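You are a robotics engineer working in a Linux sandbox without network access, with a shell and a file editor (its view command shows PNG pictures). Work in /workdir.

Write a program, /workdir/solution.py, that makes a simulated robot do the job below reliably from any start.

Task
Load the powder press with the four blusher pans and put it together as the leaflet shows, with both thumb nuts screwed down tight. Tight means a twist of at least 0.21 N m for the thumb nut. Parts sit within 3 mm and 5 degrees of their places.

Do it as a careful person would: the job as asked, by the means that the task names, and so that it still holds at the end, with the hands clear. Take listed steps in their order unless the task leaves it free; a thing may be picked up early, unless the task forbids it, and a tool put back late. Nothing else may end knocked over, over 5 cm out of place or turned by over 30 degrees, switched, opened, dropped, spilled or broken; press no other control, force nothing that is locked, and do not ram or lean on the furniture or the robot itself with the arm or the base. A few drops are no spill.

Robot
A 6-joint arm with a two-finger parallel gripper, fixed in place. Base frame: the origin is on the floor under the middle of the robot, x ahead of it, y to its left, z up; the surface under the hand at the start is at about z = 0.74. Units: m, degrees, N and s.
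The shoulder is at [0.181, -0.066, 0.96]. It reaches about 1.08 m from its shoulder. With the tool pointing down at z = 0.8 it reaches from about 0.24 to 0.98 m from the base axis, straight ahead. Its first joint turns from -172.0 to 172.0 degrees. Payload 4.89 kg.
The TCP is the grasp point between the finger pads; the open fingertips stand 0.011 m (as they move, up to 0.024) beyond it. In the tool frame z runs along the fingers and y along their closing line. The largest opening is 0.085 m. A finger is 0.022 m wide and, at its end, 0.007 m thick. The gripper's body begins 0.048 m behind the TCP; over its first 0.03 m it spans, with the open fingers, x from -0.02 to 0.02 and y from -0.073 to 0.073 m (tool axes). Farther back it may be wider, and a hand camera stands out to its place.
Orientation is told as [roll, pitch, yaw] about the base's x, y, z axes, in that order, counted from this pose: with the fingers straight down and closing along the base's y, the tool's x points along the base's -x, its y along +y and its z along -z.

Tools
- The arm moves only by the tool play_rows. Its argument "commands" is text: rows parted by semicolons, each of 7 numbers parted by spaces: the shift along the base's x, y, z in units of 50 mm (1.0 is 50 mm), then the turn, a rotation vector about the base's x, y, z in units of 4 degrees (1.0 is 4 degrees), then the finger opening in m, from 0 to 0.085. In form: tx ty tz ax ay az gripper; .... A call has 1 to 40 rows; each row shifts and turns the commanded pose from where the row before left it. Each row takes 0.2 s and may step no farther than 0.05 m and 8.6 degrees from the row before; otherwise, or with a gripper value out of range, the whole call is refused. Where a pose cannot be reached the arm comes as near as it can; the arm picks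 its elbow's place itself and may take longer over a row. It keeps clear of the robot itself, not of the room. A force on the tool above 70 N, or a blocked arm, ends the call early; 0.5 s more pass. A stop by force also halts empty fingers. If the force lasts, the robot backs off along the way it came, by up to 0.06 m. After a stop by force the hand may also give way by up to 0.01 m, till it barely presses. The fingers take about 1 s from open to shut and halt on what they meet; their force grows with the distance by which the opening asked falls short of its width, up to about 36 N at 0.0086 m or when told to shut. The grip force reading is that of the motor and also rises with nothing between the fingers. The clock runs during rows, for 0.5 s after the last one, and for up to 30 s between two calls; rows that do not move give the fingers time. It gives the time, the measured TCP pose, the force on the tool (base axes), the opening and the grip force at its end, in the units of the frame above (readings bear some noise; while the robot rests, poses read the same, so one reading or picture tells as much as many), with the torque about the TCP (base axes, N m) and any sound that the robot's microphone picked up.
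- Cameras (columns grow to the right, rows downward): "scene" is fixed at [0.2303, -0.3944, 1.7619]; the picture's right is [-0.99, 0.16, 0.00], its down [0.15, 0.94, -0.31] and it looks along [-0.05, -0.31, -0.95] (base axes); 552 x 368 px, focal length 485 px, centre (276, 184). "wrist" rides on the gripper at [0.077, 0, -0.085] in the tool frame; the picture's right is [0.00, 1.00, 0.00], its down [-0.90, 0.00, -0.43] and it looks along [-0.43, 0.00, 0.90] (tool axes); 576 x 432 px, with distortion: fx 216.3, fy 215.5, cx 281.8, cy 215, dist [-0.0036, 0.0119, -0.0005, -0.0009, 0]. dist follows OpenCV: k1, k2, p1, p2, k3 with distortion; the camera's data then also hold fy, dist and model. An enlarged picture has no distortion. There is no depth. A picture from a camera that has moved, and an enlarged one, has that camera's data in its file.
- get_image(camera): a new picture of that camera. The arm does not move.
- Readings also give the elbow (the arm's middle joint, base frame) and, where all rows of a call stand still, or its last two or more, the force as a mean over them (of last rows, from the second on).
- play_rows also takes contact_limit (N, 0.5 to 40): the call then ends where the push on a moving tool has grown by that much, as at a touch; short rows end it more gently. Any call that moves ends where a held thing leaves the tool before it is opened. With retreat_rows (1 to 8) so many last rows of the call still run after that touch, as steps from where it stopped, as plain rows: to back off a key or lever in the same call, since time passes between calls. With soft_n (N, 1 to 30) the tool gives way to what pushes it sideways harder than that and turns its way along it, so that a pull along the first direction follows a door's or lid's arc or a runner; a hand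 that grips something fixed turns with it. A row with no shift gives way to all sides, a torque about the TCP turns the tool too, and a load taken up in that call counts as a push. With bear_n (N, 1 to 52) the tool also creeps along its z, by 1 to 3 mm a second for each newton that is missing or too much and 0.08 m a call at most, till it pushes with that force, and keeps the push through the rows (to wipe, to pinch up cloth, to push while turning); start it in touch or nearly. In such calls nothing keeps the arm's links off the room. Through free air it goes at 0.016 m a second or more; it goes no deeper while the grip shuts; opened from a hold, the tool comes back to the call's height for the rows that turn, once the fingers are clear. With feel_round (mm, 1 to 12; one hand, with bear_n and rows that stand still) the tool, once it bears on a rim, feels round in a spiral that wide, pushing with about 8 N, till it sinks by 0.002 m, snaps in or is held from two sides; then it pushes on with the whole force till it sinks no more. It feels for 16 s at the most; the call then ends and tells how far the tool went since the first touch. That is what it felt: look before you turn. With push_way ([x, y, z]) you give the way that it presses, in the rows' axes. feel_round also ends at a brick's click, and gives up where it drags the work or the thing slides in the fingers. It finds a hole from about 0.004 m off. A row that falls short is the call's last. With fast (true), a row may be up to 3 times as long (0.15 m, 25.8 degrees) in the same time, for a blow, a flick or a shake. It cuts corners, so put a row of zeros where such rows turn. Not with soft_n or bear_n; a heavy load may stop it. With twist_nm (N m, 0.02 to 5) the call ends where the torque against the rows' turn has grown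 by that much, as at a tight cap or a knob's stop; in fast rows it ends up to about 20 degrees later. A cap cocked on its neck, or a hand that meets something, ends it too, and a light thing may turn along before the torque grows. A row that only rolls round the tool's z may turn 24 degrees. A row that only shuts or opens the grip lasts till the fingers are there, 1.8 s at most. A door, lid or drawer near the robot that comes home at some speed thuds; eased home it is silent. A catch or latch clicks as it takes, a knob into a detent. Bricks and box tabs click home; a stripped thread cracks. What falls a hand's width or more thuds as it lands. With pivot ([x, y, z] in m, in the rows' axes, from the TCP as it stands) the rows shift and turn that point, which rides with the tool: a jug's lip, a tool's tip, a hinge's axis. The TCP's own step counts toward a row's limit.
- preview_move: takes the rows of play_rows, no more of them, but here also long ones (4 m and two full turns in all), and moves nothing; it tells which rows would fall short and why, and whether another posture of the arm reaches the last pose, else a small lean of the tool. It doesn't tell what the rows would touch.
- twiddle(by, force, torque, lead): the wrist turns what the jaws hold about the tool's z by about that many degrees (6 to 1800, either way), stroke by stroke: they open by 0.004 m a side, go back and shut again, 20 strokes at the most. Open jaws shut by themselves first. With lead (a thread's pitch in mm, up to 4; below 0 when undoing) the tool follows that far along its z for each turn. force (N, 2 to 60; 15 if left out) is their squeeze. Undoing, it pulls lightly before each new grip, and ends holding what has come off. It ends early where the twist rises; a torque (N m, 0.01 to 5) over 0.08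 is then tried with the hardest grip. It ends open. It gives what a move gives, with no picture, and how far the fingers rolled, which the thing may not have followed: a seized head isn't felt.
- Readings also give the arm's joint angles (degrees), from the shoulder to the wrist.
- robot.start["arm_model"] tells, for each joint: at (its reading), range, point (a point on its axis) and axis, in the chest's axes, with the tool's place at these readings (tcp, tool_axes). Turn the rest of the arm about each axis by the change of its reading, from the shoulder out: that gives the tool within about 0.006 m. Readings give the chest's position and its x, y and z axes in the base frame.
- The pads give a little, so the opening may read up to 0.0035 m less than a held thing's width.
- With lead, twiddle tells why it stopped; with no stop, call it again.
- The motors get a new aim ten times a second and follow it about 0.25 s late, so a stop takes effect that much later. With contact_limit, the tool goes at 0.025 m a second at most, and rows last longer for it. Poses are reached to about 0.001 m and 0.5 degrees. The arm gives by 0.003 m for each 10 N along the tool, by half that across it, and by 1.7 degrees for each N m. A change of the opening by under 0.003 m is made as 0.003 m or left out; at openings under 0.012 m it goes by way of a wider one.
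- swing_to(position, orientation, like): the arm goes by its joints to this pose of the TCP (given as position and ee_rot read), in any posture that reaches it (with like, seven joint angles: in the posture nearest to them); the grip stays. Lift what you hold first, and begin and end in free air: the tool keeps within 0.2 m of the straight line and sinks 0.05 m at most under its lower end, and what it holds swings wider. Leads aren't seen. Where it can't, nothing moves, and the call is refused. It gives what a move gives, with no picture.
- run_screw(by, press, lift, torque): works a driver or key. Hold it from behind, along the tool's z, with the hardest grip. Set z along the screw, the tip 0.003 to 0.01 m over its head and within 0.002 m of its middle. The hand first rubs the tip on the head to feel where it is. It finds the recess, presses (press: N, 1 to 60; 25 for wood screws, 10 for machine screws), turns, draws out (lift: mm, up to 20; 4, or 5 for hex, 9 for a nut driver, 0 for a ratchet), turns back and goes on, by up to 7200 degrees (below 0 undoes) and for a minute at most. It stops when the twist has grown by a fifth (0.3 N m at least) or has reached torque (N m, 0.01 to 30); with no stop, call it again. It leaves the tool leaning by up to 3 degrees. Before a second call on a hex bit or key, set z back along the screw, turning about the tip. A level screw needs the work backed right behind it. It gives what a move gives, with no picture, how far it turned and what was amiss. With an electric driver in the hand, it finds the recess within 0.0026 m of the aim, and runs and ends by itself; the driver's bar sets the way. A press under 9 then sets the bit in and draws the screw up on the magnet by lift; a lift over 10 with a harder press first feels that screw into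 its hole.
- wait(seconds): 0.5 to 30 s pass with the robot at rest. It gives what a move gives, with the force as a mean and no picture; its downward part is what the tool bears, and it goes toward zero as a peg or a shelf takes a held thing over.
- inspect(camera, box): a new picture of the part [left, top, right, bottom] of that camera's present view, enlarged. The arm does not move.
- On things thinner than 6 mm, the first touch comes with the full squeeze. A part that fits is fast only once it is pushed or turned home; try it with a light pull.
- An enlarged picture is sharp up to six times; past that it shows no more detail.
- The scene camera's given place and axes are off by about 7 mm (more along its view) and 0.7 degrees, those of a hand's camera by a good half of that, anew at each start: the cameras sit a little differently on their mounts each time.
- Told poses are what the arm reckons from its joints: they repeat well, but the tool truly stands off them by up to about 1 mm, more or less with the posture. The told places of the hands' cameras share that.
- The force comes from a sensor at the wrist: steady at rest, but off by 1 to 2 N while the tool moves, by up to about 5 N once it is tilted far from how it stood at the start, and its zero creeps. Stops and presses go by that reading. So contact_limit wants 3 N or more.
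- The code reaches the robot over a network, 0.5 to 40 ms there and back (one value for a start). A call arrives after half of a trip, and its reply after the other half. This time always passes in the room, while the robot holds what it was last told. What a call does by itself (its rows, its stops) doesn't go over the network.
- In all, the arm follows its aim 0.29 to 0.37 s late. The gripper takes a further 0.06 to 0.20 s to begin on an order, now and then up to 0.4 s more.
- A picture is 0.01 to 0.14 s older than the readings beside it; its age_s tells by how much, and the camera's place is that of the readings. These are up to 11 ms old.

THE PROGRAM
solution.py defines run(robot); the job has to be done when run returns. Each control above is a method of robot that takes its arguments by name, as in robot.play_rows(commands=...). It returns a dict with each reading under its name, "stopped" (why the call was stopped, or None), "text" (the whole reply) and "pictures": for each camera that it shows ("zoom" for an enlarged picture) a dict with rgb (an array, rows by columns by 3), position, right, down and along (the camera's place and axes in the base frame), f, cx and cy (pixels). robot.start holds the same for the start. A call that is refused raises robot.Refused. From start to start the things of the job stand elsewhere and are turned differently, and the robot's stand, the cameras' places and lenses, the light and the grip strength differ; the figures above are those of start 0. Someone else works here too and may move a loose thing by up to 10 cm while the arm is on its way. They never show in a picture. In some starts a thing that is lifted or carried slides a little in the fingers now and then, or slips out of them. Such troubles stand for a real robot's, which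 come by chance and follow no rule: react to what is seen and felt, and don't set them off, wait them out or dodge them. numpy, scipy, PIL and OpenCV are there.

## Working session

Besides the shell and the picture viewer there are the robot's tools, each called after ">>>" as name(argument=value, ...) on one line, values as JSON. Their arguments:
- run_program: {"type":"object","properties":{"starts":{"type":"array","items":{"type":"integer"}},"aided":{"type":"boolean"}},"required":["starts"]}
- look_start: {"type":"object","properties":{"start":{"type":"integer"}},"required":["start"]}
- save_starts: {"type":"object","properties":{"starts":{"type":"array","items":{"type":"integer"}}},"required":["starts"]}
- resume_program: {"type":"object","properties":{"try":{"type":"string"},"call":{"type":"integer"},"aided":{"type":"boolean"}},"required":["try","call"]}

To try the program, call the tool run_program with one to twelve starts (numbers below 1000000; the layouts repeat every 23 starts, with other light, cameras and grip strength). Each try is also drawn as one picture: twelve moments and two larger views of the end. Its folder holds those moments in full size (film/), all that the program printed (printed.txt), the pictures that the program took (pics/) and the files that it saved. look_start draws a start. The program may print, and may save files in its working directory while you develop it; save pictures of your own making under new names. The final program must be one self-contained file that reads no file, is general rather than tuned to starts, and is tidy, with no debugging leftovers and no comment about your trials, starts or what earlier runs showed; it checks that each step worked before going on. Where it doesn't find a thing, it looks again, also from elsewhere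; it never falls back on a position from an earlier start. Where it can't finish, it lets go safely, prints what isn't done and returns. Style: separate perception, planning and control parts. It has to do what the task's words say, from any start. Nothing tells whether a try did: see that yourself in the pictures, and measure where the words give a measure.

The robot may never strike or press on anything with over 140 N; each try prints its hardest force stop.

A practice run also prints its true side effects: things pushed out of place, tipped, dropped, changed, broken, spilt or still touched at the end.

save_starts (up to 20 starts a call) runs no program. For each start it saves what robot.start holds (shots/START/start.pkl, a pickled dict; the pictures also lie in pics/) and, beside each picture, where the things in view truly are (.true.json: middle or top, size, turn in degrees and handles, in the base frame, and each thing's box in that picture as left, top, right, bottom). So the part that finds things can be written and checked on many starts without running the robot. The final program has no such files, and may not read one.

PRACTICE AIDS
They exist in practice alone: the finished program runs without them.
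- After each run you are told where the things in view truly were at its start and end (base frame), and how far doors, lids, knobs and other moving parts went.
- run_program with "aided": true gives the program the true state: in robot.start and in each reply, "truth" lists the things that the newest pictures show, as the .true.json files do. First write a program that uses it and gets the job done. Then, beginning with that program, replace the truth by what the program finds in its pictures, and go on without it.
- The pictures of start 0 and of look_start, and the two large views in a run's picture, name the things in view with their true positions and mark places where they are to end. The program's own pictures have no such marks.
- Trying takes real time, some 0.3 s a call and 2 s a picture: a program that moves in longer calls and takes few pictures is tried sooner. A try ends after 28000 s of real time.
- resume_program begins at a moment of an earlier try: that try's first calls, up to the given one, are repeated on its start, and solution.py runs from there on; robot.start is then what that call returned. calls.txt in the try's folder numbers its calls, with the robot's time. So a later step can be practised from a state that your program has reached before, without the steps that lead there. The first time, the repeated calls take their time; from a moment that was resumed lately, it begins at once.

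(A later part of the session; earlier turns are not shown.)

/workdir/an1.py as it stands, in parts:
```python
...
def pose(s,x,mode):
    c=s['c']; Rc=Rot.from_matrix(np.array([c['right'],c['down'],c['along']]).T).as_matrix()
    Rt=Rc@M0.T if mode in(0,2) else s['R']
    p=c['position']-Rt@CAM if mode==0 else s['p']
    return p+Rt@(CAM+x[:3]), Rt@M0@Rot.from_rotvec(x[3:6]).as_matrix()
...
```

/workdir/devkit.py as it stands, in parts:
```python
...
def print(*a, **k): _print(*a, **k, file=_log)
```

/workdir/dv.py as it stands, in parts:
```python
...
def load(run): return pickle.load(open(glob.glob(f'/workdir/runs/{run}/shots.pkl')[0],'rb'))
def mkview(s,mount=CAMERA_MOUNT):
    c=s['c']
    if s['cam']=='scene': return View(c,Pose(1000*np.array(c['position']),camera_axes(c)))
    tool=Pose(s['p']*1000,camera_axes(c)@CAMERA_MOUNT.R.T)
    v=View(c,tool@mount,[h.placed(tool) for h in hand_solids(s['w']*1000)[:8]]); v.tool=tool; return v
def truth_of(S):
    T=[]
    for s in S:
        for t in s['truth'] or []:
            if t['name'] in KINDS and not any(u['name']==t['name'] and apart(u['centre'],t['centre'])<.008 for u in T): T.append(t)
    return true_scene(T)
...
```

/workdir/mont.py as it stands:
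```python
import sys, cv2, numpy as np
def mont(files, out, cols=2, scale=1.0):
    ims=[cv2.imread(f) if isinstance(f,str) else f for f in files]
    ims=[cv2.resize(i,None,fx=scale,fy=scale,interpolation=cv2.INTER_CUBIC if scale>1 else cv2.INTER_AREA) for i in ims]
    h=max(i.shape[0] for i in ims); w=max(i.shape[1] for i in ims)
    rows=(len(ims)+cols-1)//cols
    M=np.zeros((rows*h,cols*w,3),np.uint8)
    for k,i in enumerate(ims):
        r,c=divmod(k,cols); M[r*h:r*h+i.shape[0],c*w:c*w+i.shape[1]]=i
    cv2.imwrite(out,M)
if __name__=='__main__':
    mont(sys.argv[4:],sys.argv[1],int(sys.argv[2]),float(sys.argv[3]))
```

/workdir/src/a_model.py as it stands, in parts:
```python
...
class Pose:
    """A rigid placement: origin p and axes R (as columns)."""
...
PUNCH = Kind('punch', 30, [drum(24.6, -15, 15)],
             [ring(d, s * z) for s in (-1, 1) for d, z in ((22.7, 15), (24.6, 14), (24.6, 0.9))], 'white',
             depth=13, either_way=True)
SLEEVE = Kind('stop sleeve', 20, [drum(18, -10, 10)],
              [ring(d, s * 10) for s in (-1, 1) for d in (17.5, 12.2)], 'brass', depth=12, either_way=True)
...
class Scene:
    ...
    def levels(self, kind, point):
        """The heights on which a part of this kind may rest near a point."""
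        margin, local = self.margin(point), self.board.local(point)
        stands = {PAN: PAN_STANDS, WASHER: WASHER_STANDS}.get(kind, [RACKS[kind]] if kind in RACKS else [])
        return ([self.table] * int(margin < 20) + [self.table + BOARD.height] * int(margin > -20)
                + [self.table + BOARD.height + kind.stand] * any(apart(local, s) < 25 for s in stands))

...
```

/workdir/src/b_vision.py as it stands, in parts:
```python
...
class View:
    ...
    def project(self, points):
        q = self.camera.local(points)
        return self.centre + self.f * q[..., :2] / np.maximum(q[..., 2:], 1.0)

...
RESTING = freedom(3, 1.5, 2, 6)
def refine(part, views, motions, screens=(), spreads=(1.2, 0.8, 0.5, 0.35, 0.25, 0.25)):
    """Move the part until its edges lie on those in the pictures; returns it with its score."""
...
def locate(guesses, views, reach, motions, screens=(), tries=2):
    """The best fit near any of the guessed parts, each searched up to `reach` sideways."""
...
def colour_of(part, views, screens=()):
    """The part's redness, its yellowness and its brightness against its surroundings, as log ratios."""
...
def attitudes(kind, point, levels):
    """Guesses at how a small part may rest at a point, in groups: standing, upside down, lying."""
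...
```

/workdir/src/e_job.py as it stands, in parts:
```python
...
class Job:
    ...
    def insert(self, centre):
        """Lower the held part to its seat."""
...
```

```bash
cd /workdir; for s in 47 49; do echo == $s; grep -n -B7 -A6 -E "TROUBLE|NOT SEATED|Traceback" runs/013_start$s/log.txt | cut -c1-200 | head -90; done; grep -h wall runs/013_*/log.txt
```

```text
== 47
167- 588/ 590 insert thumb nut touched True miss [-0.89 -0.24  7.66] early 7.3 [-1.3  3.2 -1.4]
168- 653/ 591 twist False 10.4 [-0.25  0.26] [179.6   0.1   0.2]
169- 698/ 593 twist False 13.4 [-3.45 -1.34] [-60.4   0.5   0.4]
170- 701/ 595 twist False 13.3 [ 0.45 -0.64] [-60.4  -0.2   0. ]
171- 704/ 597 twist False 13.3 [-0.35  0.06] [-60.4   0.3  -0.1]
172- 707/ 599 twist False 13.3 [-0.35  0.16] [-60.4  -0.2   0. ]
173- 710/ 601 twist False 13.3 [0.95 0.26] [-60.4  -0.2   0. ]
174: 710/ 602 TROUBLE the thumb nut would not tighten
175- 712/ 605 in hand None 0.0
176:Traceback (most recent call last):
177-  File "solution.py", line 1438, in fit
178-    self.screw_down(centre)
179-    ~~~~~~~~~~~~~~~^^^^^^^^
180-  File "solution.py", line 1418, in screw_down
181-    raise Trouble('the thumb nut would not tighten')
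182-<run_path>.Trouble: the thumb nut would not tighten
183-
184-During handling of the above exception, another exception occurred:
185-
186:Traceback (most recent call last):
187-  File "solution.py", line 1506, in run
188-    j.do(); _print('done')
189-    ~~~~^^
190-  File "solution.py", line 1462, in do
191-    self.fit(*self.to_do[0])
192-    ~~~~~~~~^^^^^^^^^^^^^^^^
== 49
65- 259/ 247 in hand (array([-0.21,  0.06, -0.14]), array([0.04, 5.5 , 0.03]), 0.6) 52.1
66- 263/ 249 insert guide plate touched True miss [-0.26  0.22 30.31] early 0.0 [ -0.2   0.4 -18. ]
67- 265/ 251 in hand (array([ 0.58, -0.16,  0.93]), array([0.03, 6.82, 0.03]), 0.51) 52.1
68- 269/ 253 insert guide plate touched True miss [ 0.68 -0.31 31.32] early 0.0 [ -0.4   0.8 -17.5]
69- 271/ 255 in hand (array([0.36, 0.07, 0.53]), array([ 0.01,  6.63, -0.03]), 0.52) 52.1
70- 276/ 257 insert guide plate touched True miss [-0.65  0.77 32.45] early 0.0 [  0.2   0.4 -18.1]
71- 278/ 259 in hand (array([0.6 , 0.01, 0.55]), array([-0.04,  6.87, -0.02]), 0.48) 52.1
72: 278/ 259 TROUBLE the guide plate would not go in
73- 284/ 264 in hand (array([-0.85, -0.45, -0.18]), array([0.36, 1.19, 0.18]), 0.38) 52.1
74- 286/ 266 set down guide plate [272.5  514.07 762.54] [135.21 -33.46   0.1 ] True [ 2.2   0.73 21.56]
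75- 298/ 289 survey [(' base', [51.0, 179.0, 13.0], 0.5), ('plate', [51.0, 178.0, 21.0], 0.62), ('e bar', [0.0, -106.0, 20.0], 0.74), ('punch', [-142.0, 75.0, 19.0], 0.63), ('punch', [-419.0, 39.0, 11
76: 298/ 289 TROUBLE the arm finds no way to take the guide plate
77- 336/ 310 survey [(' base', [51.0, 179.0, 13.0], 0.5), ('plate', [51.0, 178.0, 22.0], 0.62), ('e bar', [1.0, -105.0, 20.0], 0.71), ('punch', [-142.0, 75.0, 19.0], 0.64), ('punch', [-419.0, 39.0, 11
78: 336/ 310 TROUBLE the arm finds no way to take the guide plate
79- 374/ 331 survey [(' base', [51.0, 179.0, 13.0], 0.5), ('plate', [51.0, 178.0, 21.0], 0.62), ('e bar', [1.0, -106.0, 19.0], 0.73), ('punch', [-142.0, 75.0, 19.0], 0.64), ('punch', [-299.0, 103.0, 1
80: 374/ 331 TROUBLE the arm finds no way to take the guide plate
81- 411/ 352 survey [(' base', [51.0, 179.0, 13.0], 0.5), ('plate', [51.0, 178.0, 21.0], 0.62), ('e bar', [1.0, -106.0, 20.0], 0.74), ('punch', [-142.0, 75.0, 19.0], 0.63), ('punch', [-299.0, 103.0, 1
82: 411/ 352 TROUBLE the arm finds no way to take the guide plate
83- 449/ 373 survey [(' base', [51.0, 179.0, 13.0], 0.5), ('plate', [51.0, 178.0, 21.0], 0.62), ('e bar', [0.0, -106.0, 20.0], 0.76), ('punch', [-142.0, 75.0, 19.0], 0.64), ('punch', [-419.0, 40.0, 11
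84:Traceback (most recent call last):
85-  File "solution.py", line 1506, in run
86-    j.do(); _print('done')
87-    ~~~~^^
88-  File "solution.py", line 1462, in do
89-    self.fit(*self.to_do[0])
90-    ~~~~~~~~^^^^^^^^^^^^^^^^
wall 1340.1309316158295 712.1
wall 1862.2502462863922 954.9
wall 1027.5968368053436 448.6
wall 1904.0900011062622 1030.6
wall 12317.66547369957 2187.3
wall 1117.2162742614746 634.6
wall 775.1460847854614 402.4
wall 2026.1109137535095 997.8
wall 3241.778196811676 1443.4
wall 1036.629482269287 558.7
```

```bash
cd /workdir; for s in 47 48 49 50 51 52 54 55 56 57; do echo == $s; grep -E "TROUBLE|NOT SEATED|blocked" runs/013_start$s/log.txt | cut -c1-150; done
```

```text
== 47
 710/ 602 TROUBLE the thumb nut would not tighten
== 48
 340/ 398 TROUBLE the arm finds no way to put the punch down
== 49
 278/ 259 TROUBLE the guide plate would not go in
 298/ 289 TROUBLE the arm finds no way to take the guide plate
 336/ 310 TROUBLE the arm finds no way to take the guide plate
 374/ 331 TROUBLE the arm finds no way to take the guide plate
 411/ 352 TROUBLE the arm finds no way to take the guide plate
== 50
== 51
 342/ 479 TROUBLE the punch is not where it was seen
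 844/6007 TROUBLE the punch is not where it was seen
 927/6164 TROUBLE the arm finds no way to put the punch down
1636/11512 TROUBLE the arm was stopped: out of reach
1687/11587 TROUBLE the arm finds no way to put the thick washer down
== 52
 434/ 428 TROUBLE the stop sleeve is not where it was seen
 482/ 457 TROUBLE the stop sleeve is not where it was seen
 526/ 486 TROUBLE the stop sleeve is not where it was seen
 574/ 515 TROUBLE the stop sleeve is not where it was seen
 621/ 544 TROUBLE the stop sleeve is not where it was seen
== 54
 302/ 302 TROUBLE the punch is not where it was seen
 391/ 374 TROUBLE the arm was stopped: out of reach
== 55
 227/ 221 TROUBLE the part slipped out
 530/ 623 NOT SEATED
== 56
 325/ 343 TROUBLE the punch is not where it was seen
== 57
 392/ 424 TROUBLE the stop sleeve is not where it was seen
 431/ 450 TROUBLE the stop sleeve is not where it was seen
 472/ 476 TROUBLE the stop sleeve is not where it was seen
 511/ 502 TROUBLE the stop sleeve is not where it was seen
 552/ 528 TROUBLE the stop sleeve is not where it was seen
```

```bash
cd /workdir; echo 47; sed -n 150,175p runs/013_start47/log.txt | cut -c1-200; grep -n twiddle runs/013_start47/calls.txt | cut -c1-400; echo 49; sed -n 50,66p runs/013_start49/log.txt | cut -c1-200; ls runs/013_start47 runs/013_start47/film; tail -5 runs/013_start47/calls.txt | cut -c1-300
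```

```text
47
 536/ 536 refind thick washer (array([ 122.32, -657.64,  763.33]), array([0.02, 0.  , 1.  ]), 0.84)
 536/ 536 grip thick washer [ 122.32 -657.64  784.68] [ 0. -0.  0.] rest False
 546/ 544 closed [-0.22 -0.16  0.32] 22.1
 547/ 547 in hand (array([-0.95,  0.14,  0.59]), array([ 0.05,  0.41, -0.  ]), 0.8) 22.1
 553/ 552 in hand (array([ 0.  ,  0.03, -0.02]), array([ 0.  , -0.16,  0.  ]), 0.77) 22.1
 553/ 553 press [0.01 0.02 0.07] 0.84 0.59
 556/ 555 insert thick washer touched False miss [ 0.1  -0.74 -0.03] early 0.0 [-1.1  1.4  5. ]
 561/ 561 seat thick washer [-0.13 -0.49 -0.18] 1.9 0.72 press [-0.28  0.34  0.26] 0.6
 567/ 566 refind thumb nut (array([ 356.49, -628.55,  757.87]), array([-0.,  0.,  1.]), 0.84)
 570/ 572 refind thumb nut (array([ 356.57, -628.58,  758.82]), array([-0.01, -0.01,  1.  ]), 0.74)
 570/ 572 grip thumb nut [ 356.57 -628.58  781.22] [-135.    0.    0.] rest False
 577/ 576 closed [-0.27 -0.62  0.18] 31.3
 578/ 579 in hand (array([-0.63,  0.18,  0.9 ]), array([-0.01,  0.2 ,  0.  ]), 0.67) 31.3
 582/ 583 in hand (array([-0.12,  0.01,  0.14]), array([-0. , -0.3,  0. ]), 0.7) 31.3
 582/ 584 press [ 0.67 -0.25  0.16] -0.47 0.58
 584/ 586 insert thumb nut touched True miss [-0.04 -0.53 10.66] early 7.3 [-0.1  1.3  0.1]
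 585/ 588 in hand (array([-0.01,  0.01,  0.01]), array([ 0.  , -0.14,  0.  ]), 0.7) 31.3
 588/ 590 insert thumb nut touched True miss [-0.89 -0.24  7.66] early 7.3 [-1.3  3.2 -1.4]
 653/ 591 twist False 10.4 [-0.25  0.26] [179.6   0.1   0.2]
 698/ 593 twist False 13.4 [-3.45 -1.34] [-60.4   0.5   0.4]
 701/ 595 twist False 13.3 [ 0.45 -0.64] [-60.4  -0.2   0. ]
 704/ 597 twist False 13.3 [-0.35  0.06] [-60.4   0.3  -0.1]
 707/ 599 twist False 13.3 [-0.35  0.16] [-60.4  -0.2   0. ]
 710/ 601 twist False 13.3 [0.95 0.26] [-60.4  -0.2   0. ]
 710/ 602 TROUBLE the thumb nut would not tighten
 712/ 605 in hand None 0.0
591:591 653.4 s twiddle
593:593 697.9 s twiddle
595:595 700.8 s twiddle
597:597 703.8 s twiddle
599:599 706.7 s twiddle
601:601 709.6 s twiddle
49
 212/ 205 in hand (array([-0.19, -0.03,  0.1 ]), array([ 0.03, -1.02,  0.  ]), 0.66) 26.0
 212/ 206 press [-0.1   0.51 -0.26] 0.25 0.68
 215/ 208 insert blusher pan touched True miss [-0.5   0.32  3.05] early 3.2 [0.7 0.  1. ]
 220/ 214 seat blusher pan [-0.39  0.19 -0.23] 0.7 0.85 press [ 0.2  -0.38  0.44] 0.65
 224/ 219 refind guide plate (array([637.25, 503.78, 764.84]), array([-0.,  0.,  1.]), 0.68)
 226/ 223 refind guide plate (array([637.37, 503.96, 765.18]), array([-0.01, -0.01,  1.  ]), 0.64)
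 226/ 223 grip guide plate [637.37 503.96 782.98] [134.99  -0.    -0.  ] rest False
 233/ 227 closed [ 0.23  0.04 -0.18] 52.1
 234/ 230 in hand (array([ 0.32, -0.15,  0.26]), array([ 0.08,  0.21, -0.04]), 0.71) 52.1
 238/ 235 in hand (array([-0.02,  0.02, -0.02]), array([-0.05,  0.05, -0.01]), 0.68) 52.1
 244/ 237 insert guide plate touched True miss [0.02 0.1  4.73] early 0.0 [ 0.2  0.  -1.3]
 246/ 239 in hand (array([0.1 , 0.07, 0.03]), array([-0.03,  1.18,  0.34]), 0.67) 52.1
 251/ 241 insert guide plate touched True miss [-0.41 -0.36 24.9 ] early 0.0 [0.2 0.  0.5]
 253/ 243 in hand (array([-0.12, -0.03,  0.05]), array([-0.07,  5.4 , -0.01]), 0.63) 52.1
 257/ 245 insert guide plate touched True miss [ 0.15 -0.45 28.16] early 0.0 [ 0.1 -0.8 -0.1]
 259/ 247 in hand (array([-0.21,  0.06, -0.14]), array([0.04, 5.5 , 0.03]), 0.6) 52.1
 263/ 249 insert guide plate touched True miss [-0.26  0.22 30.31] early 0.0 [ -0.2   0.4 -18. ]
runs/013_start47:
calls.txt
film
film.png
log.txt
pics
printed.txt
shots.pkl
solution.py
state.pkl

runs/013_start47/film:
00_0s.png
01_22s.png
02_80s.png
03_106s.png
04_132s.png
05_168s.png
06_221s.png
07_281s.png
08_346s.png
09_428s.png
10_558s.png
11_712s.png
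601 709.6 s twiddle
602 710.4 s play_rows
603 710.5 s preview_move
604 712.1 s play_rows
605 712.1 s inspect
```

```bash
cd /workdir; for s in 52 57 54; do echo == $s; grep -n -B8 -A3 -m2 -E "TROUBLE" runs/013_start$s/log.txt | cut -c1-330; done; cat dv.py
```

```text
== 52
105- 402/ 399 grip stop sleeve [ 210.57 -630.19  780.75] [-180.    0.    0.] rest False
106- 409/ 403 closed [ 0.13  0.09 -0.05] 17.6
107- 410/ 406 in hand (array([-0.85, -0.17,  1.4 ]), array([-0.03,  0.62,  0.  ]), 0.81) 17.6
108- 413/ 410 in hand (array([-0.09, -0.  ,  0.15]), array([ 0.02,  0.02, -0.  ]), 0.82) 17.6
109- 413/ 411 press [ 0.35  0.08 -0.58] -0.46 0.57
110- 418/ 413 insert stop sleeve touched False miss [-0.39 -0.28 -1.62] early 0.0 [-0.3 -0.6  1.5]
111- 422/ 419 seat stop sleeve [ 0.55 -0.03  0.33] 0.4 0.78 press [-0.02 -0.02 -1.07] 0.57
112- 434/ 428 refind stop sleeve None
113: 434/ 428 TROUBLE the stop sleeve is not where it was seen
114- 447/ 452 survey [(' base', [1.0, 29.0, 12.0], 0.6), ('e bar', [1.0, -105.0, 20.0], 0.78), ('leeve', [-362.0, -33.0, 4.0], 0.47), ('asher', [-207.0, 80.0, 19.0], 0.74), ('asher', [209.0, 80.0, 18.0], 0.71), ('b nut', [-154.0, 85.0, 14.0], 0.76), ('b nut', [118.0, 96.0, 14.0], 0.74)]
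115- 482/ 457 refind stop sleeve None
116: 482/ 457 TROUBLE the stop sleeve is not where it was seen
117- 494/ 481 survey [(' base', [1.0, 29.0, 12.0], 0.6), ('e bar', [1.0, -105.0, 20.0], 0.78), ('leeve', [-362.0, -33.0, 4.0], 0.46), ('asher', [-207.0, 80.0, 18.0], 0.75), ('asher', [209.0, 80.0, 18.0], 0.72), ('b nut', [-154.0, 85.0, 14.0], 0.77), ('b nut', [118.0, 96.0, 14.0], 0.74)]
118- 526/ 486 refind stop sleeve None
119- 526/ 486 TROUBLE the stop sleeve is not where it was seen
== 57
99- 364/ 396 grip punch [ -30.82 -655.49  790.63] [15. -0.  0.] rest False
100- 371/ 400 closed [-0.18  0.89 -0.33] 24.400000000000002
101- 372/ 403 in hand (array([0.32, 0.02, 0.12]), array([-0.09,  0.15,  0.  ]), 0.56) 24.400000000000002
102- 377/ 408 in hand (array([-0.15, -0.15,  0.19]), array([ 0.06,  0.18, -0.  ]), 0.67) 24.400000000000002
103- 377/ 409 press [ 0.17 -0.18 -0.18] 0.08 0.6
104- 380/ 411 insert punch touched True miss [-0.08 -0.05  0.72] early 0.0 [0.2 0.5 1. ]
105- 384/ 417 seat punch [-0.08 -0.31  0.19] 0.2 0.77 press [0.36 0.16 0.66] 0.58
106- 392/ 424 refind stop sleeve None
107: 392/ 424 TROUBLE the stop sleeve is not where it was seen
108- 399/ 445 survey [(' base', [-10.0, 224.0, 5.0], 0.0), ('e bar', [0.0, -106.0, 20.0], 0.76), ('leeve', [134.0, 153.0, 5.0], 0.63), ('leeve', [-140.0, 155.0, 4.0], 0.59), ('asher', [-209.0, 79.0, 17.0], 0.74), ('asher', [208.0, 80.0, 18.0], 0.72), ('b nut', [120.0, 65.0, 14.0], 0.79), ('b nut', [-187.0, -8.0, 13.0], 0.74)]
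109- 431/ 450 refind stop sleeve None
110: 431/ 450 TROUBLE the stop sleeve is not where it was seen
111- 438/ 471 survey [(' base', [-10.0, 224.0, 5.0], 0.0), ('e bar', [0.0, -106.0, 20.0], 0.75), ('leeve', [134.0, 153.0, 5.0], 0.64), ('leeve', [-141.0, 155.0, 3.0], 0.59), ('asher', [-209.0, 79.0, 17.0], 0.75), ('asher', [208.0, 80.0, 18.0], 0.73), ('b nut', [120.0, 65.0, 14.0], 0.78), ('b nut', [-187.0, -9.0, 12.0], 0.75)]
112- 472/ 476 refind stop sleeve None
113- 472/ 476 TROUBLE the stop sleeve is not where it was seen
== 54
69- 274/ 276 grip punch [  37.4  -777.45  790.62] [-165.   -0.   -0.] rest False
70- 281/ 280 closed [-0.3   0.15  0.98] 24.400000000000002
71- 282/ 283 in hand (array([0.08, 0.05, 0.28]), array([ 0.04,  0.21, -0.  ]), 0.65) 24.400000000000002
72- 287/ 288 in hand (array([0.04, 0.  , 0.05]), array([ 0.01,  0.2 , -0.  ]), 0.66) 24.400000000000002
73- 287/ 289 press [ 0.08  0.18 -0.11] 0.1 0.74
74- 290/ 291 insert punch touched False miss [-0.02 -0.73  0.72] early 0.0 [ 0.2 -0.4  6.5]
75- 294/ 297 seat punch [-0.23 -0.45  0.31] 0.5 0.69 press [-0.06 -0.52  0.36] 0.58
76- 302/ 302 refind punch None
77: 302/ 302 TROUBLE the punch is not where it was seen
78- 311/ 323 survey [(' base', [14.0, 100.0, 13.0], 0.41), ('e bar', [1.0, -105.0, 20.0], 0.76), ('punch', [-284.0, 61.0, 20.0], 0.63), ('punch', [-383.0, -44.0, 8.0], 0.54), ('leeve', [-213.0, 240.0, 6.0], 0.65), ('leeve', [227.0, 115.0, 14.0], 0.63), ('asher', [210.0, 79.0, 17.0], 0.74), ('asher', [-207.0, 80.0, 18.0], 0.7), (
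79- 346/ 328 refind punch (array([ -51.23, -721.03,  764.07]), array([ 0., -0.,  1.]), 0.79)
80- 347/ 332 refind punch (array([ -51.21, -721.21,  764.29]), array([-0.,  0.,  1.]), 0.7)
--
85- 360/ 345 press [ 0.04 -0.19  0.19] 0.55 0.67
86- 363/ 347 insert punch touched False miss [-0.42 -0.25  0.53] early 0.0 [-0.5  0.8  5.8]
87- 368/ 353 seat punch [-0.07 -0.02  0.41] 0.4 0.73 press [-0.07  0.   -0.08] 0.67
88- 373/ 358 refind punch (array([-150.66, -825.72,  752.83]), array([ 1.  , -0.07,  0.  ]), 0.71)
89- 375/ 362 refind punch (array([-150.66, -825.79,  752.84]), array([ 1.  , -0.07,  0.  ]), 0.74)
90- 375/ 362 grip punch [-161.66 -825.05  768.67] [ -3.86 -30.     0.  ] rest True
91- 382/ 366 closed [-0.34  0.05  0.33] 24.400000000000002
92- 383/ 369 in hand (array([0.39, 0.02, 0.25]), array([ 0.02, -0.  ,  0.03]), 0.68) 24.400000000000002
93: 391/ 374 TROUBLE the arm was stopped: out of reach
94- 396/ 381 in hand (array([ 0.17,  0.01, -0.13]), array([-0.01,  0.36, -0.01]), 0.67) 24.400000000000002
95- 399/ 383 set down punch [ 227.89 -776.11  775.08] [-149.78   59.44    0.28] True [0.41 0.11 0.72]
96-Traceback (most recent call last):
# development helpers: load the sources, draw fits
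import pickle, glob, sys, time
import numpy as np, cv2
np.set_printoptions(precision=2,suppress=True,linewidth=170)
for f in sorted(glob.glob('/workdir/src/[a-e]_*.py')): exec(compile(open(f).read(),f,'exec'),globals())
from mont import mont
def draw(view, parts, screens=(), k=1, text=''):
    im=cv2.resize(view.rgb.astype(np.uint8)[...,::-1],None,fx=k,fy=k,interpolation=cv2.INTER_CUBIC).copy()
    for p in parts:
        P,T=visible_edges(p,view,screens)
        for u,v in (view.project(P)+.5)*k-.5: cv2.circle(im,(int(round(u*8)),int(round(v*8))),8,(0,255,0),-1,cv2.LINE_AA,3)
    cv2.putText(im,text,(4,18),0,.55,(255,0,0),2)
    return im
def oldview(s,x0=np.load('/workdir/x0.npy')):
    c=s['c']; Rc=Rotation.from_matrix(np.array([c['right'],c['down'],c['along']]).T).as_matrix()
    tool=Pose(s['p']*1000,s['R']); mount=Pose(CAMERA_MOUNT.p+x0[:3]*1000,CAMERA_MOUNT.R@rotation(np.degrees(x0[3:6])))
    v=View(c,tool@mount,[h.placed(tool) for h in hand_solids(s['w']*1000)[:7]]); v.tool=tool; return v
def marks_report(part,views,groups=None):
    # mean outward offset per ring / outline
    k=part.kind; m=k.marks; key=[]
    for view in views:
        P=part.pose.apply(m[:,:3]); T=m[:,3:]@part.pose.R.T; seen=view.sees(P,part.solids())
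        if seen.sum()<6: continue
        N,o,w,_=edge_offsets(view,P[seen],T[seen],0.35)
        out=np.cross(T[seen],part.pose.z); s=(N*out).sum(1); up=N@part.pose.z
        key+=list(zip(np.nonzero(seen)[0],s,up,o,w))
    key=np.array(key); a=0
    for n in groups:
        sel=(key[:,0]>=a)&(key[:,0]<a+n); q=key[sel]
        if len(q)>5:
            sol=np.linalg.solve((q[:,1:3].T*q[:,4])@q[:,1:3]+np.eye(2)*.3,(q[:,1:3].T*q[:,4])@q[:,3])
            print('   mark',m[a,:3],'n',len(q),'w %.2f dr %.2f dz %.2f'%(q[:,4].mean(),*sol))
        a+=n
exec(open('/workdir/devkit.py').read().split('_log =')[0])
def load(run): return pickle.load(open(glob.glob(f'/workdir/runs/{run}/shots.pkl')[0],'rb'))
def mkview(s,mount=CAMERA_MOUNT):
    c=s['c']
    if s['cam']=='scene': return View(c,Pose(1000*np.array(c['position']),camera_axes(c)))
    tool=Pose(s['p']*1000,camera_axes(c)@CAMERA_MOUNT.R.T)
    v=View(c,tool@mount,[h.placed(tool) for h in hand_solids(s['w']*1000)[:8]]); v.tool=tool; return v
def truth_of(S):
    T=[]
    for s in S:
        for t in s['truth'] or []:
            if t['name'] in KINDS and not any(u['name']==t['name'] and apart(u['centre'],t['centre'])<.008 for u in T): T.append(t)
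    return true_scene(T)
RUNS=['010_start0','010_start7']+['011_start%d'%i for i in (24,26,27,28,29,31,32,34)]
MOUNTS={k:Pose(*v) for k,v in pickle.load(open('/workdir/tmp/mounts.pkl','rb')).items()}
```

View /workdir/runs/013_start47/film.png

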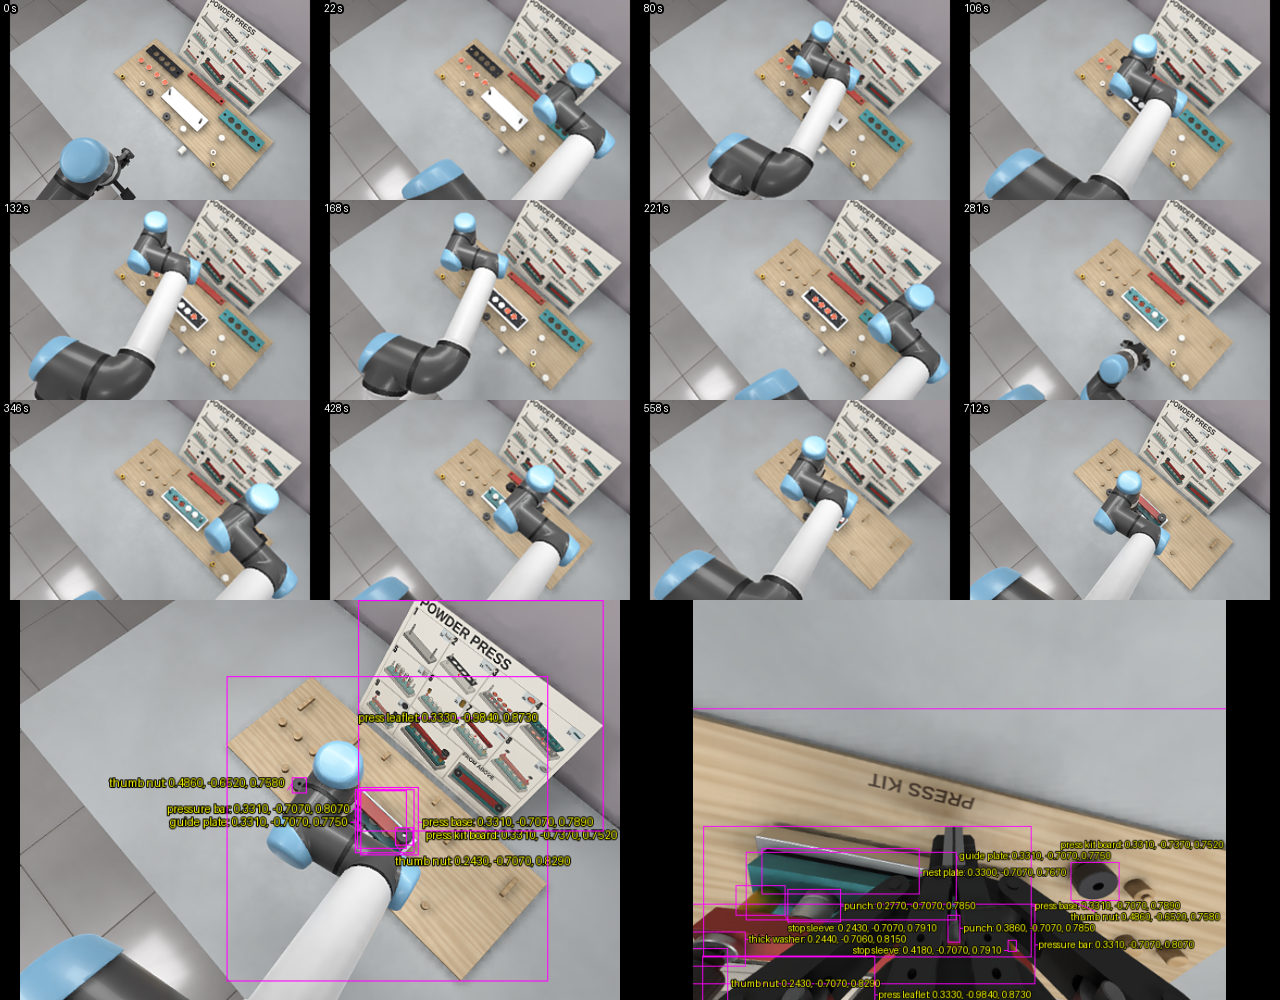

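```bash
cd /workdir; cat mont.py show.py; ls runs/013_start47/pics | tail -8; grep -h -A1 -E "insert thumb" runs/01[23]_*/log.txt | grep -E "insert|twist" | cut -c1-130; grep -h twist runs/013_*/log.txt | cut -c1-80
```

```text
import sys, cv2, numpy as np
def mont(files, out, cols=2, scale=1.0):
    ims=[cv2.imread(f) if isinstance(f,str) else f for f in files]
    ims=[cv2.resize(i,None,fx=scale,fy=scale,interpolation=cv2.INTER_CUBIC if scale>1 else cv2.INTER_AREA) for i in ims]
    h=max(i.shape[0] for i in ims); w=max(i.shape[1] for i in ims)
    rows=(len(ims)+cols-1)//cols
    M=np.zeros((rows*h,cols*w,3),np.uint8)
    for k,i in enumerate(ims):
        r,c=divmod(k,cols); M[r*h:r*h+i.shape[0],c*w:c*w+i.shape[1]]=i
    cv2.imwrite(out,M)
if __name__=='__main__':
    mont(sys.argv[4:],sys.argv[1],int(sys.argv[2]),float(sys.argv[3]))
import pickle, sys
from mont import mont
S=pickle.load(open(sys.argv[1],'rb'))
sel=[]
for t in sys.argv[4:]:
    n,_,k=t.partition(':'); ids=[i for i,s in enumerate(S) if s['tag']==n]
    sel+=[ids[int(j)] for j in k.split(',')] if k else ids
mont([S[i]['c']['rgb'][...,::-1] for i in sel],'tmp/a.png',int(sys.argv[2]),float(sys.argv[3]))
625_zoom.json
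625_zoom.png
626_zoom.json
626_zoom.png
630_zoom.json
630_zoom.png
650_zoom.json
650_zoom.png
 587/1216 insert thumb nut touched True miss [-0.28 -0.5  11.26] early 7.3 [0.2 0.3 0.4]
 590/1220 insert thumb nut touched True miss [-0.07  0.62  6.72] early 7.3 [ 0.  -0.3  0.6]
 656/1221 twist False 5.3 [0.34 0.16] [-179.9    0.5   -0.4]
 791/1255 insert thumb nut touched True miss [ 0.85 -0.03  6.7 ] early 7.3 [ 0.1 -0.1  0.7]
 847/1256 twist False 5.4 [0.62 0.12] [-179.7    0.1    0.3]
 659/ 683 insert thumb nut touched True miss [-0.72  0.36  6.36] early 7.3 [ 0.6 -0.3  1.1]
 726/ 684 twist False 5.7 [0.12 0.12] [-164.9   -0.5   -0.6]
 859/ 717 insert thumb nut touched True miss [0.39 0.34 6.8 ] early 7.3 [ 1.2 -0.7  0.9]
 915/ 718 twist False 5.0 [-0.3   0.16] [-165.1    0.6    0.9]
 504/ 530 insert thumb nut touched True miss [-0.65  0.16  6.77] early 7.3 [0.7 0.1 1.6]
 567/ 531 twist False 5.1 [ 0.92 -0.41] [179.8   0.   -1.1]
 693/ 564 insert thumb nut touched True miss [0.7  0.4  6.96] early 7.3 [ 0.4  0.1 -1.1]
 747/ 565 twist False 5.7 [0.69 0.61] [179.6   0.6   0.6]
 584/ 586 insert thumb nut touched True miss [-0.04 -0.53 10.66] early 7.3 [-0.1  1.3  0.1]
 588/ 590 insert thumb nut touched True miss [-0.89 -0.24  7.66] early 7.3 [-1.3  3.2 -1.4]
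 653/ 591 twist False 10.4 [-0.25  0.26] [179.6   0.1   0.2]
 585/ 629 insert thumb nut touched True miss [-0.39 -0.32 11.15] early 7.3 [-0.4  0.2  0.7]
 589/ 633 insert thumb nut touched True miss [-0.3  -0.    8.42] early 7.3 [-0.8 -0.1 -0.1]
 652/ 634 twist False 8.1 [-0.14 -0.4 ] [-179.6    0.1   -0.8]
 792/ 668 insert thumb nut touched True miss [0.64 0.16 6.85] early 7.3 [-0.3 -0.6  0.5]
 846/ 669 twist False 4.2 [0.24 0.36] [179.5  -0.7   0.1]
 648/ 862 insert thumb nut touched True miss [-0.49  0.49  6.54] early 7.3 [ 0.9  0.2 -0.1]
 716/ 863 twist False 4.7 [-0.2   0.59] [-179.7    0.     0.6]
 852/ 895 insert thumb nut touched True miss [ 0.09 -0.02  9.27] early 7.3 [ 2.1  1.2 -0.5]
 856/ 899 insert thumb nut touched True miss [ 0.9  -0.11  7.05] early 7.3 [ 1.8 -0.3 -0.8]
 916/ 900 twist False 5.5 [-0.09  0.24] [180.    1.4  -0.2]
1806/11700 insert thumb nut touched True miss [-0.76  0.28  6.4 ] early 7.3 [-1.4 -0.9  0.9]
1874/11701 twist False 3.7 [0.66 0.44] [-164.9   -0.4   -0.5]
2008/11734 insert thumb nut touched True miss [ 0.1   0.17 11.31] early 7.3 [-0.6 -0.3  1.2]
2012/11738 insert thumb nut touched True miss [ 0.52  0.19 10.22] early 7.3 [0.3 0.9 0.7]
2016/11742 insert thumb nut touched True miss [0.28 0.24 6.68] early 7.3 [-0.5  0.   0.9]
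2074/11743 twist False 4.1 [-0.12  0.29] [-164.8    2.1    0.2]
 618/ 710 insert thumb nut touched True miss [1.23 0.08 6.37] early 7.3 [ 0.4 -0.6  0.6]
 675/ 711 twist False 4.5 [0.78 0.1 ] [165.6   0.8   0.1]
 808/ 745 insert thumb nut touched True miss [-0.99 -0.07 10.37] early 7.3 [-0.7  2.3 -0.7]
 812/ 749 insert thumb nut touched True miss [-0.33 -0.01  9.  ] early 7.3 [-0.3  0.6 -0.8]
 816/ 753 insert thumb nut touched True miss [-0.07  0.4   6.18] early 7.3 [-1.6  0.2  0.6]
 885/ 754 twist False 5.1 [-0.19  0.3 ] [165.6  -0.5  -0.5]
1075/6596 insert thumb nut touched True miss [-0.98 -0.02  6.54] early 7.3 [-0.4  0.3  0.6]
1139/6597 twist False 4.8 [-0.89 -0.15] [179.8  -0.7  -0.4]
1270/6630 insert thumb nut touched True miss [ 0.03 -0.04 10.81] early 7.3 [0.5 0.3 0.7]
1274/6634 insert thumb nut touched True miss [ 0.54 -0.04 10.78] early 7.3 [-0.1  0.2  0.5]
1278/6638 insert thumb nut touched True miss [0.19 0.21 6.31] early 7.3 [0.1 0.4 0.8]
1333/6639 twist False 5.3 [0.35 0.07] [-179.5    0.1   -0.2]
 653/ 591 twist False 10.4 [-0.25  0.26] [179.6   0.1   0.2]
 698/ 593 twist False 13.4 [-3.45 -1.34] [-60.4   0.5   0.4]
 701/ 595 twist False 13.3 [ 0.45 -0.64] [-60.4  -0.2   0. ]
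 704/ 597 twist False 13.3 [-0.35  0.06] [-60.4   0.3  -0.1]
 707/ 599 twist False 13.3 [-0.35  0.16] [-60.4  -0.2   0. ]
 710/ 601 twist False 13.3 [0.95 0.26] [-60.4  -0.2   0. ]
 652/ 634 twist False 8.1 [-0.14 -0.4 ] [-179.6    0.1   -0.8]
 718/ 636 twist False 6.9 [-0.44 -0.1 ] [-179.3    0.    -0.2]
 766/ 638 twist True 6.0 [-0.24 -0.5 ] [-90.1  -0.7  -0.1]
 846/ 669 twist False 4.2 [0.24 0.36] [179.5  -0.7   0.1]
 911/ 671 twist False 1.9 [-0.16  0.46] [179.5  -0.7   0.3]
 949/ 673 twist True 1.4 [0.24 0.66] [-145.9    0.1    0.2]
 716/ 863 twist False 4.7 [-0.2   0.59] [-179.7    0.     0.6]
 785/ 865 twist False 1.8 [-0.    0.49] [-179.4    0.1    0.4]
 826/ 867 twist True 1.1 [0.1  0.69] [-147.5    0.1    0.2]
 916/ 900 twist False 5.5 [-0.09  0.24] [180.    1.4  -0.2]
 984/ 902 twist False 3.8 [0.61 0.34] [-179.6   -0.4    0.4]
1024/ 904 twist True 3.4 [0.51 0.14] [-153.6    0.     0.2]
1874/11701 twist False 3.7 [0.66 0.44] [-164.9   -0.4   -0.5]
1942/11703 twist False 1.7 [0.66 0.44] [-164.4   -1.1   -0.2]
1982/11705 twist True 1.5 [-0.14  0.44] [-133.1    0.2    0.4]
2074/11743 twist False 4.1 [-0.12  0.29] [-164.8    2.1    0.2]
2141/11745 twist False 2.0 [0.18 0.19] [-164.6   -0.1   -0.1]
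2181/11747 twist True 0.7 [0.18 0.19] [-136.4    0.     0. ]
 675/ 711 twist False 4.5 [0.78 0.1 ] [165.6   0.8   0.1]
 744/ 713 twist False 2.1 [0.48 0.3 ] [165.9  -0.4   0.2]
 784/ 715 twist True 1.5 [0.48 0.3 ] [-161.3    0.3    0.1]
 885/ 754 twist False 5.1 [-0.19  0.3 ] [165.6  -0.5  -0.5]
 952/ 756 twist False 2.0 [0.31 0.1 ] [165.6   0.6  -0.2]
 991/ 758 twist True 1.0 [0.01 0.5 ] [-157.5   -0.3    0.1]
1139/6597 twist False 4.8 [-0.89 -0.15] [179.8  -0.7  -0.4]
1205/6599 twist False 2.6 [-0.69  0.25] [179.6  -0.4   0.4]
1244/6601 twist True 2.5 [-0.09  0.65] [-142.9   -0.3   -0.2]
1333/6639 twist False 5.3 [0.35 0.07] [-179.5    0.1   -0.2]
1397/6641 twist False 3.1 [0.15 0.37] [-178.9    0.3    0.6]
1437/6643 twist True 2.3 [0.65 0.37] [-147.8    0.1    0.2]
```

```bash
cd /workdir; cat > pk.py <<'E'
# pk.py run cols scale n1 n2 ... : montage of the shots with these call numbers (a-b for a range)
import pickle, sys, cv2
from mont import mont
S=pickle.load(open(f'runs/{sys.argv[1]}/shots.pkl','rb')); sel=[]
for t in sys.argv[4:]:
    a,_,b=t.partition('-'); sel+=[s for s in S if int(a)<=s['n']<=int(b or a)]
ims=[]
for s in sel:
    im=s['c']['rgb'][...,::-1].copy(); cv2.putText(im,str(s['n']),(5,25),0,.8,(255,0,0),2); ims.append(im)
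mont(ims,'tmp/a.png',int(sys.argv[2]),float(sys.argv[3])); print([s['n'] for s in sel])
E
python3 pk.py 013_start49 3 0.75 214 230-247; cp tmp/a.png tmp/b.png; python3 - <<'E'
import pickle,sys
sys.path.insert(0,'/workdir')
from mont import mont
ims=[]
for r,ns in (('013_start52',(428,457)),('013_start57',(424,450)),('013_start51',(479,)),('013_start56',(343,))):
    S=pickle.load(open(f'/workdir/runs/{r}/shots.pkl','rb')); ims+=[s['c']['rgb'][...,::-1] for s in S if s['n'] in ns]
mont(ims,'/workdir/tmp/a.png',3,0.75)
E
```

```text
[214, 230, 235, 239, 243, 247]
```

View /workdir/tmp/b.png

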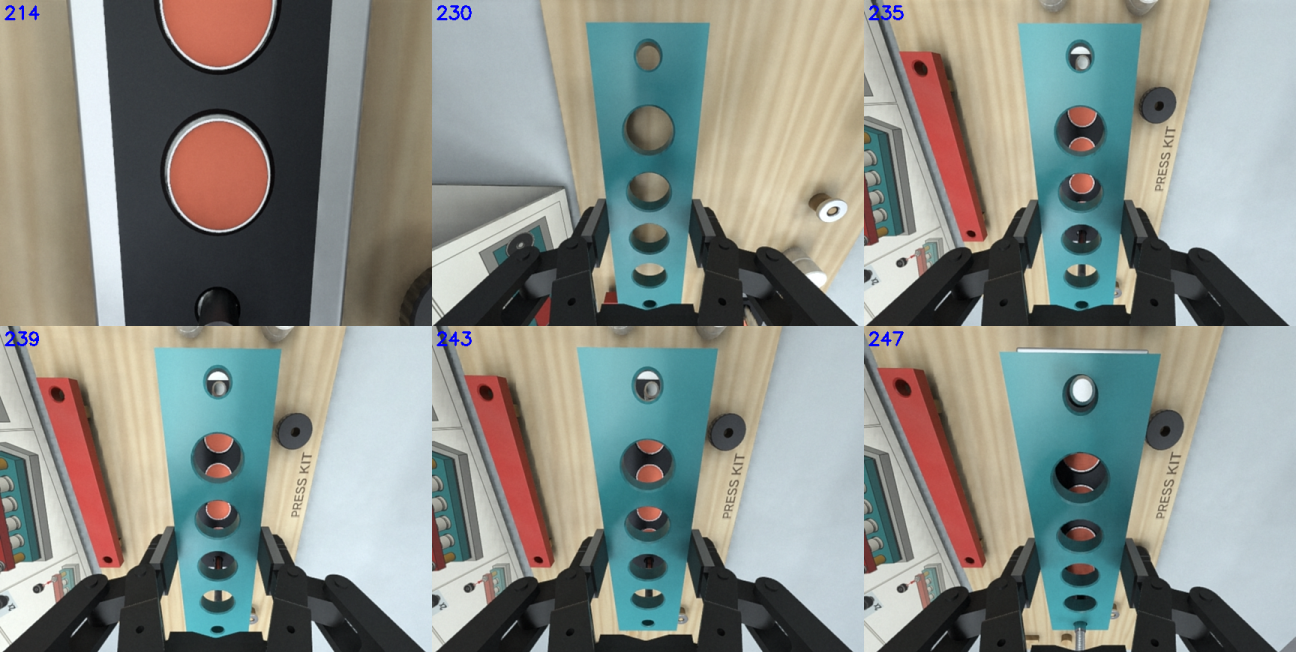

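View /workdir/tmp/a.png

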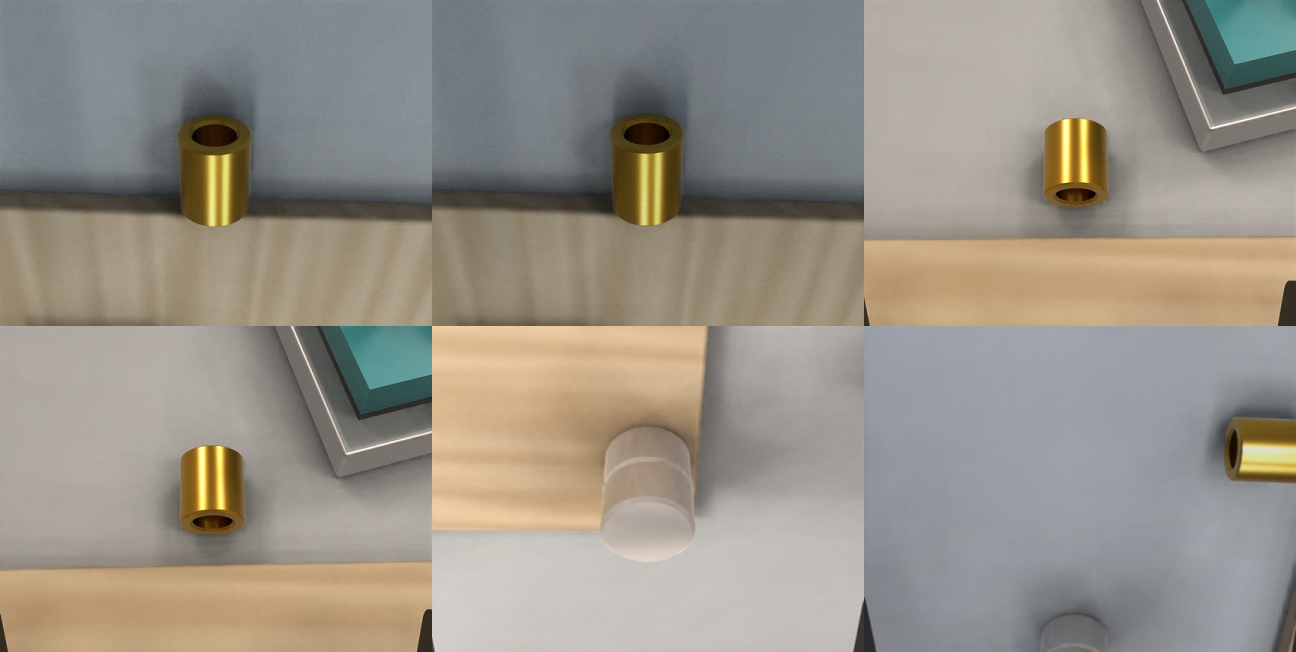

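```bash
cd /workdir; cat >> dv.py <<'E'
def mount_of(run): return Pose(*pickle.load(open(f'/workdir/runs/{run}/state.pkl','rb'))['mount'])
def shots(run,*ns):
    S=load(run); m=mount_of(run); return S,[mkview(s,m) for s in S if s['n'] in ns]
E
cat > t8.py <<'E'
from dv import *
for r,n,k in (('013_start52',428,SLEEVE),('013_start57',424,SLEEVE),('013_start51',479,PUNCH)):
    S,vs=shots(r,n); sc=truth_of(S[:14]); v=vs[0]
    ps=[p for p in truth_of(S[:30]).parts if p.kind is k]; p=min(ps,key=lambda p:np.linalg.norm(v.project(p.pose.p)-v.size/2))
    print(r,p.pose.p,p.pose.z,v.project(p.pose.p),v.size, sc.levels(k,p.pose.p))
    f=refine(p,vs,RESTING); print(' true',f.pose.p-p.pose.p,f.score,colour_of(f,vs))
    for g in attitudes(k,p.pose.p,sc.levels(k,p.pose.p)):
        f=locate(g,vs,20,RESTING); print(' g',f.pose.p-p.pose.p,f.pose.z,f.score,colour_of(f,vs))
E
python3 t8.py
```

```text
013_start52 [-182. -770.  749.] [1.   0.03 0.  ] [286.27 231.04] [576 435] [np.float64(740.0), np.float64(749.0)]
 true [ 0.62 -0.14 -1.66] 0.6020281417902297 [ 0.2   0.69 -0.53]
 g [-5.67 -5.84 10.01] [-0.   -0.01  1.  ] 0.1415443481998695 [ 0.02  0.29 -0.32]
 g [ 6.05 12.83 -0.04] [0.12 0.99 0.02] 0.26646568870422693 [ 0.07  0.19 -0.11]
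013_start57 [  90. -581.  749.] [-0.  1.  0.] [283.57 216.07] [576 435] [np.float64(740.0)]
 true [-0.44  0.46 -1.99] 0.6736293027246287 [ 0.28  0.79 -0.47]
 g [9.95 3.42 1.11] [-0. -0.  1.] 0.12963777355624848 [0.03 0.08 0.02]
 g [ 9.91  6.97 -0.03] [ 0.95  0.32 -0.01] 0.1266095277778023 [0.04 0.06 0.02]
013_start51 [-205. -634.  764.] [0. 0. 1.] [286.74 222.5 ] [576 435] [np.float64(740.0), np.float64(749.0)]
 true [-0.05  0.07 -0.  ] 0.5823336748190657 [ 0.06  0.05 -0.01]
 g [-0.04  0.09 -0.02] [0. 0. 1.] 0.5766415226555833 [ 0.06  0.05 -0.02]
 g [-0.48  2.7  -1.92] [-0.1   0.99  0.  ] 0.22857787595143003 [ 0.06  0.05 -0.02]
```

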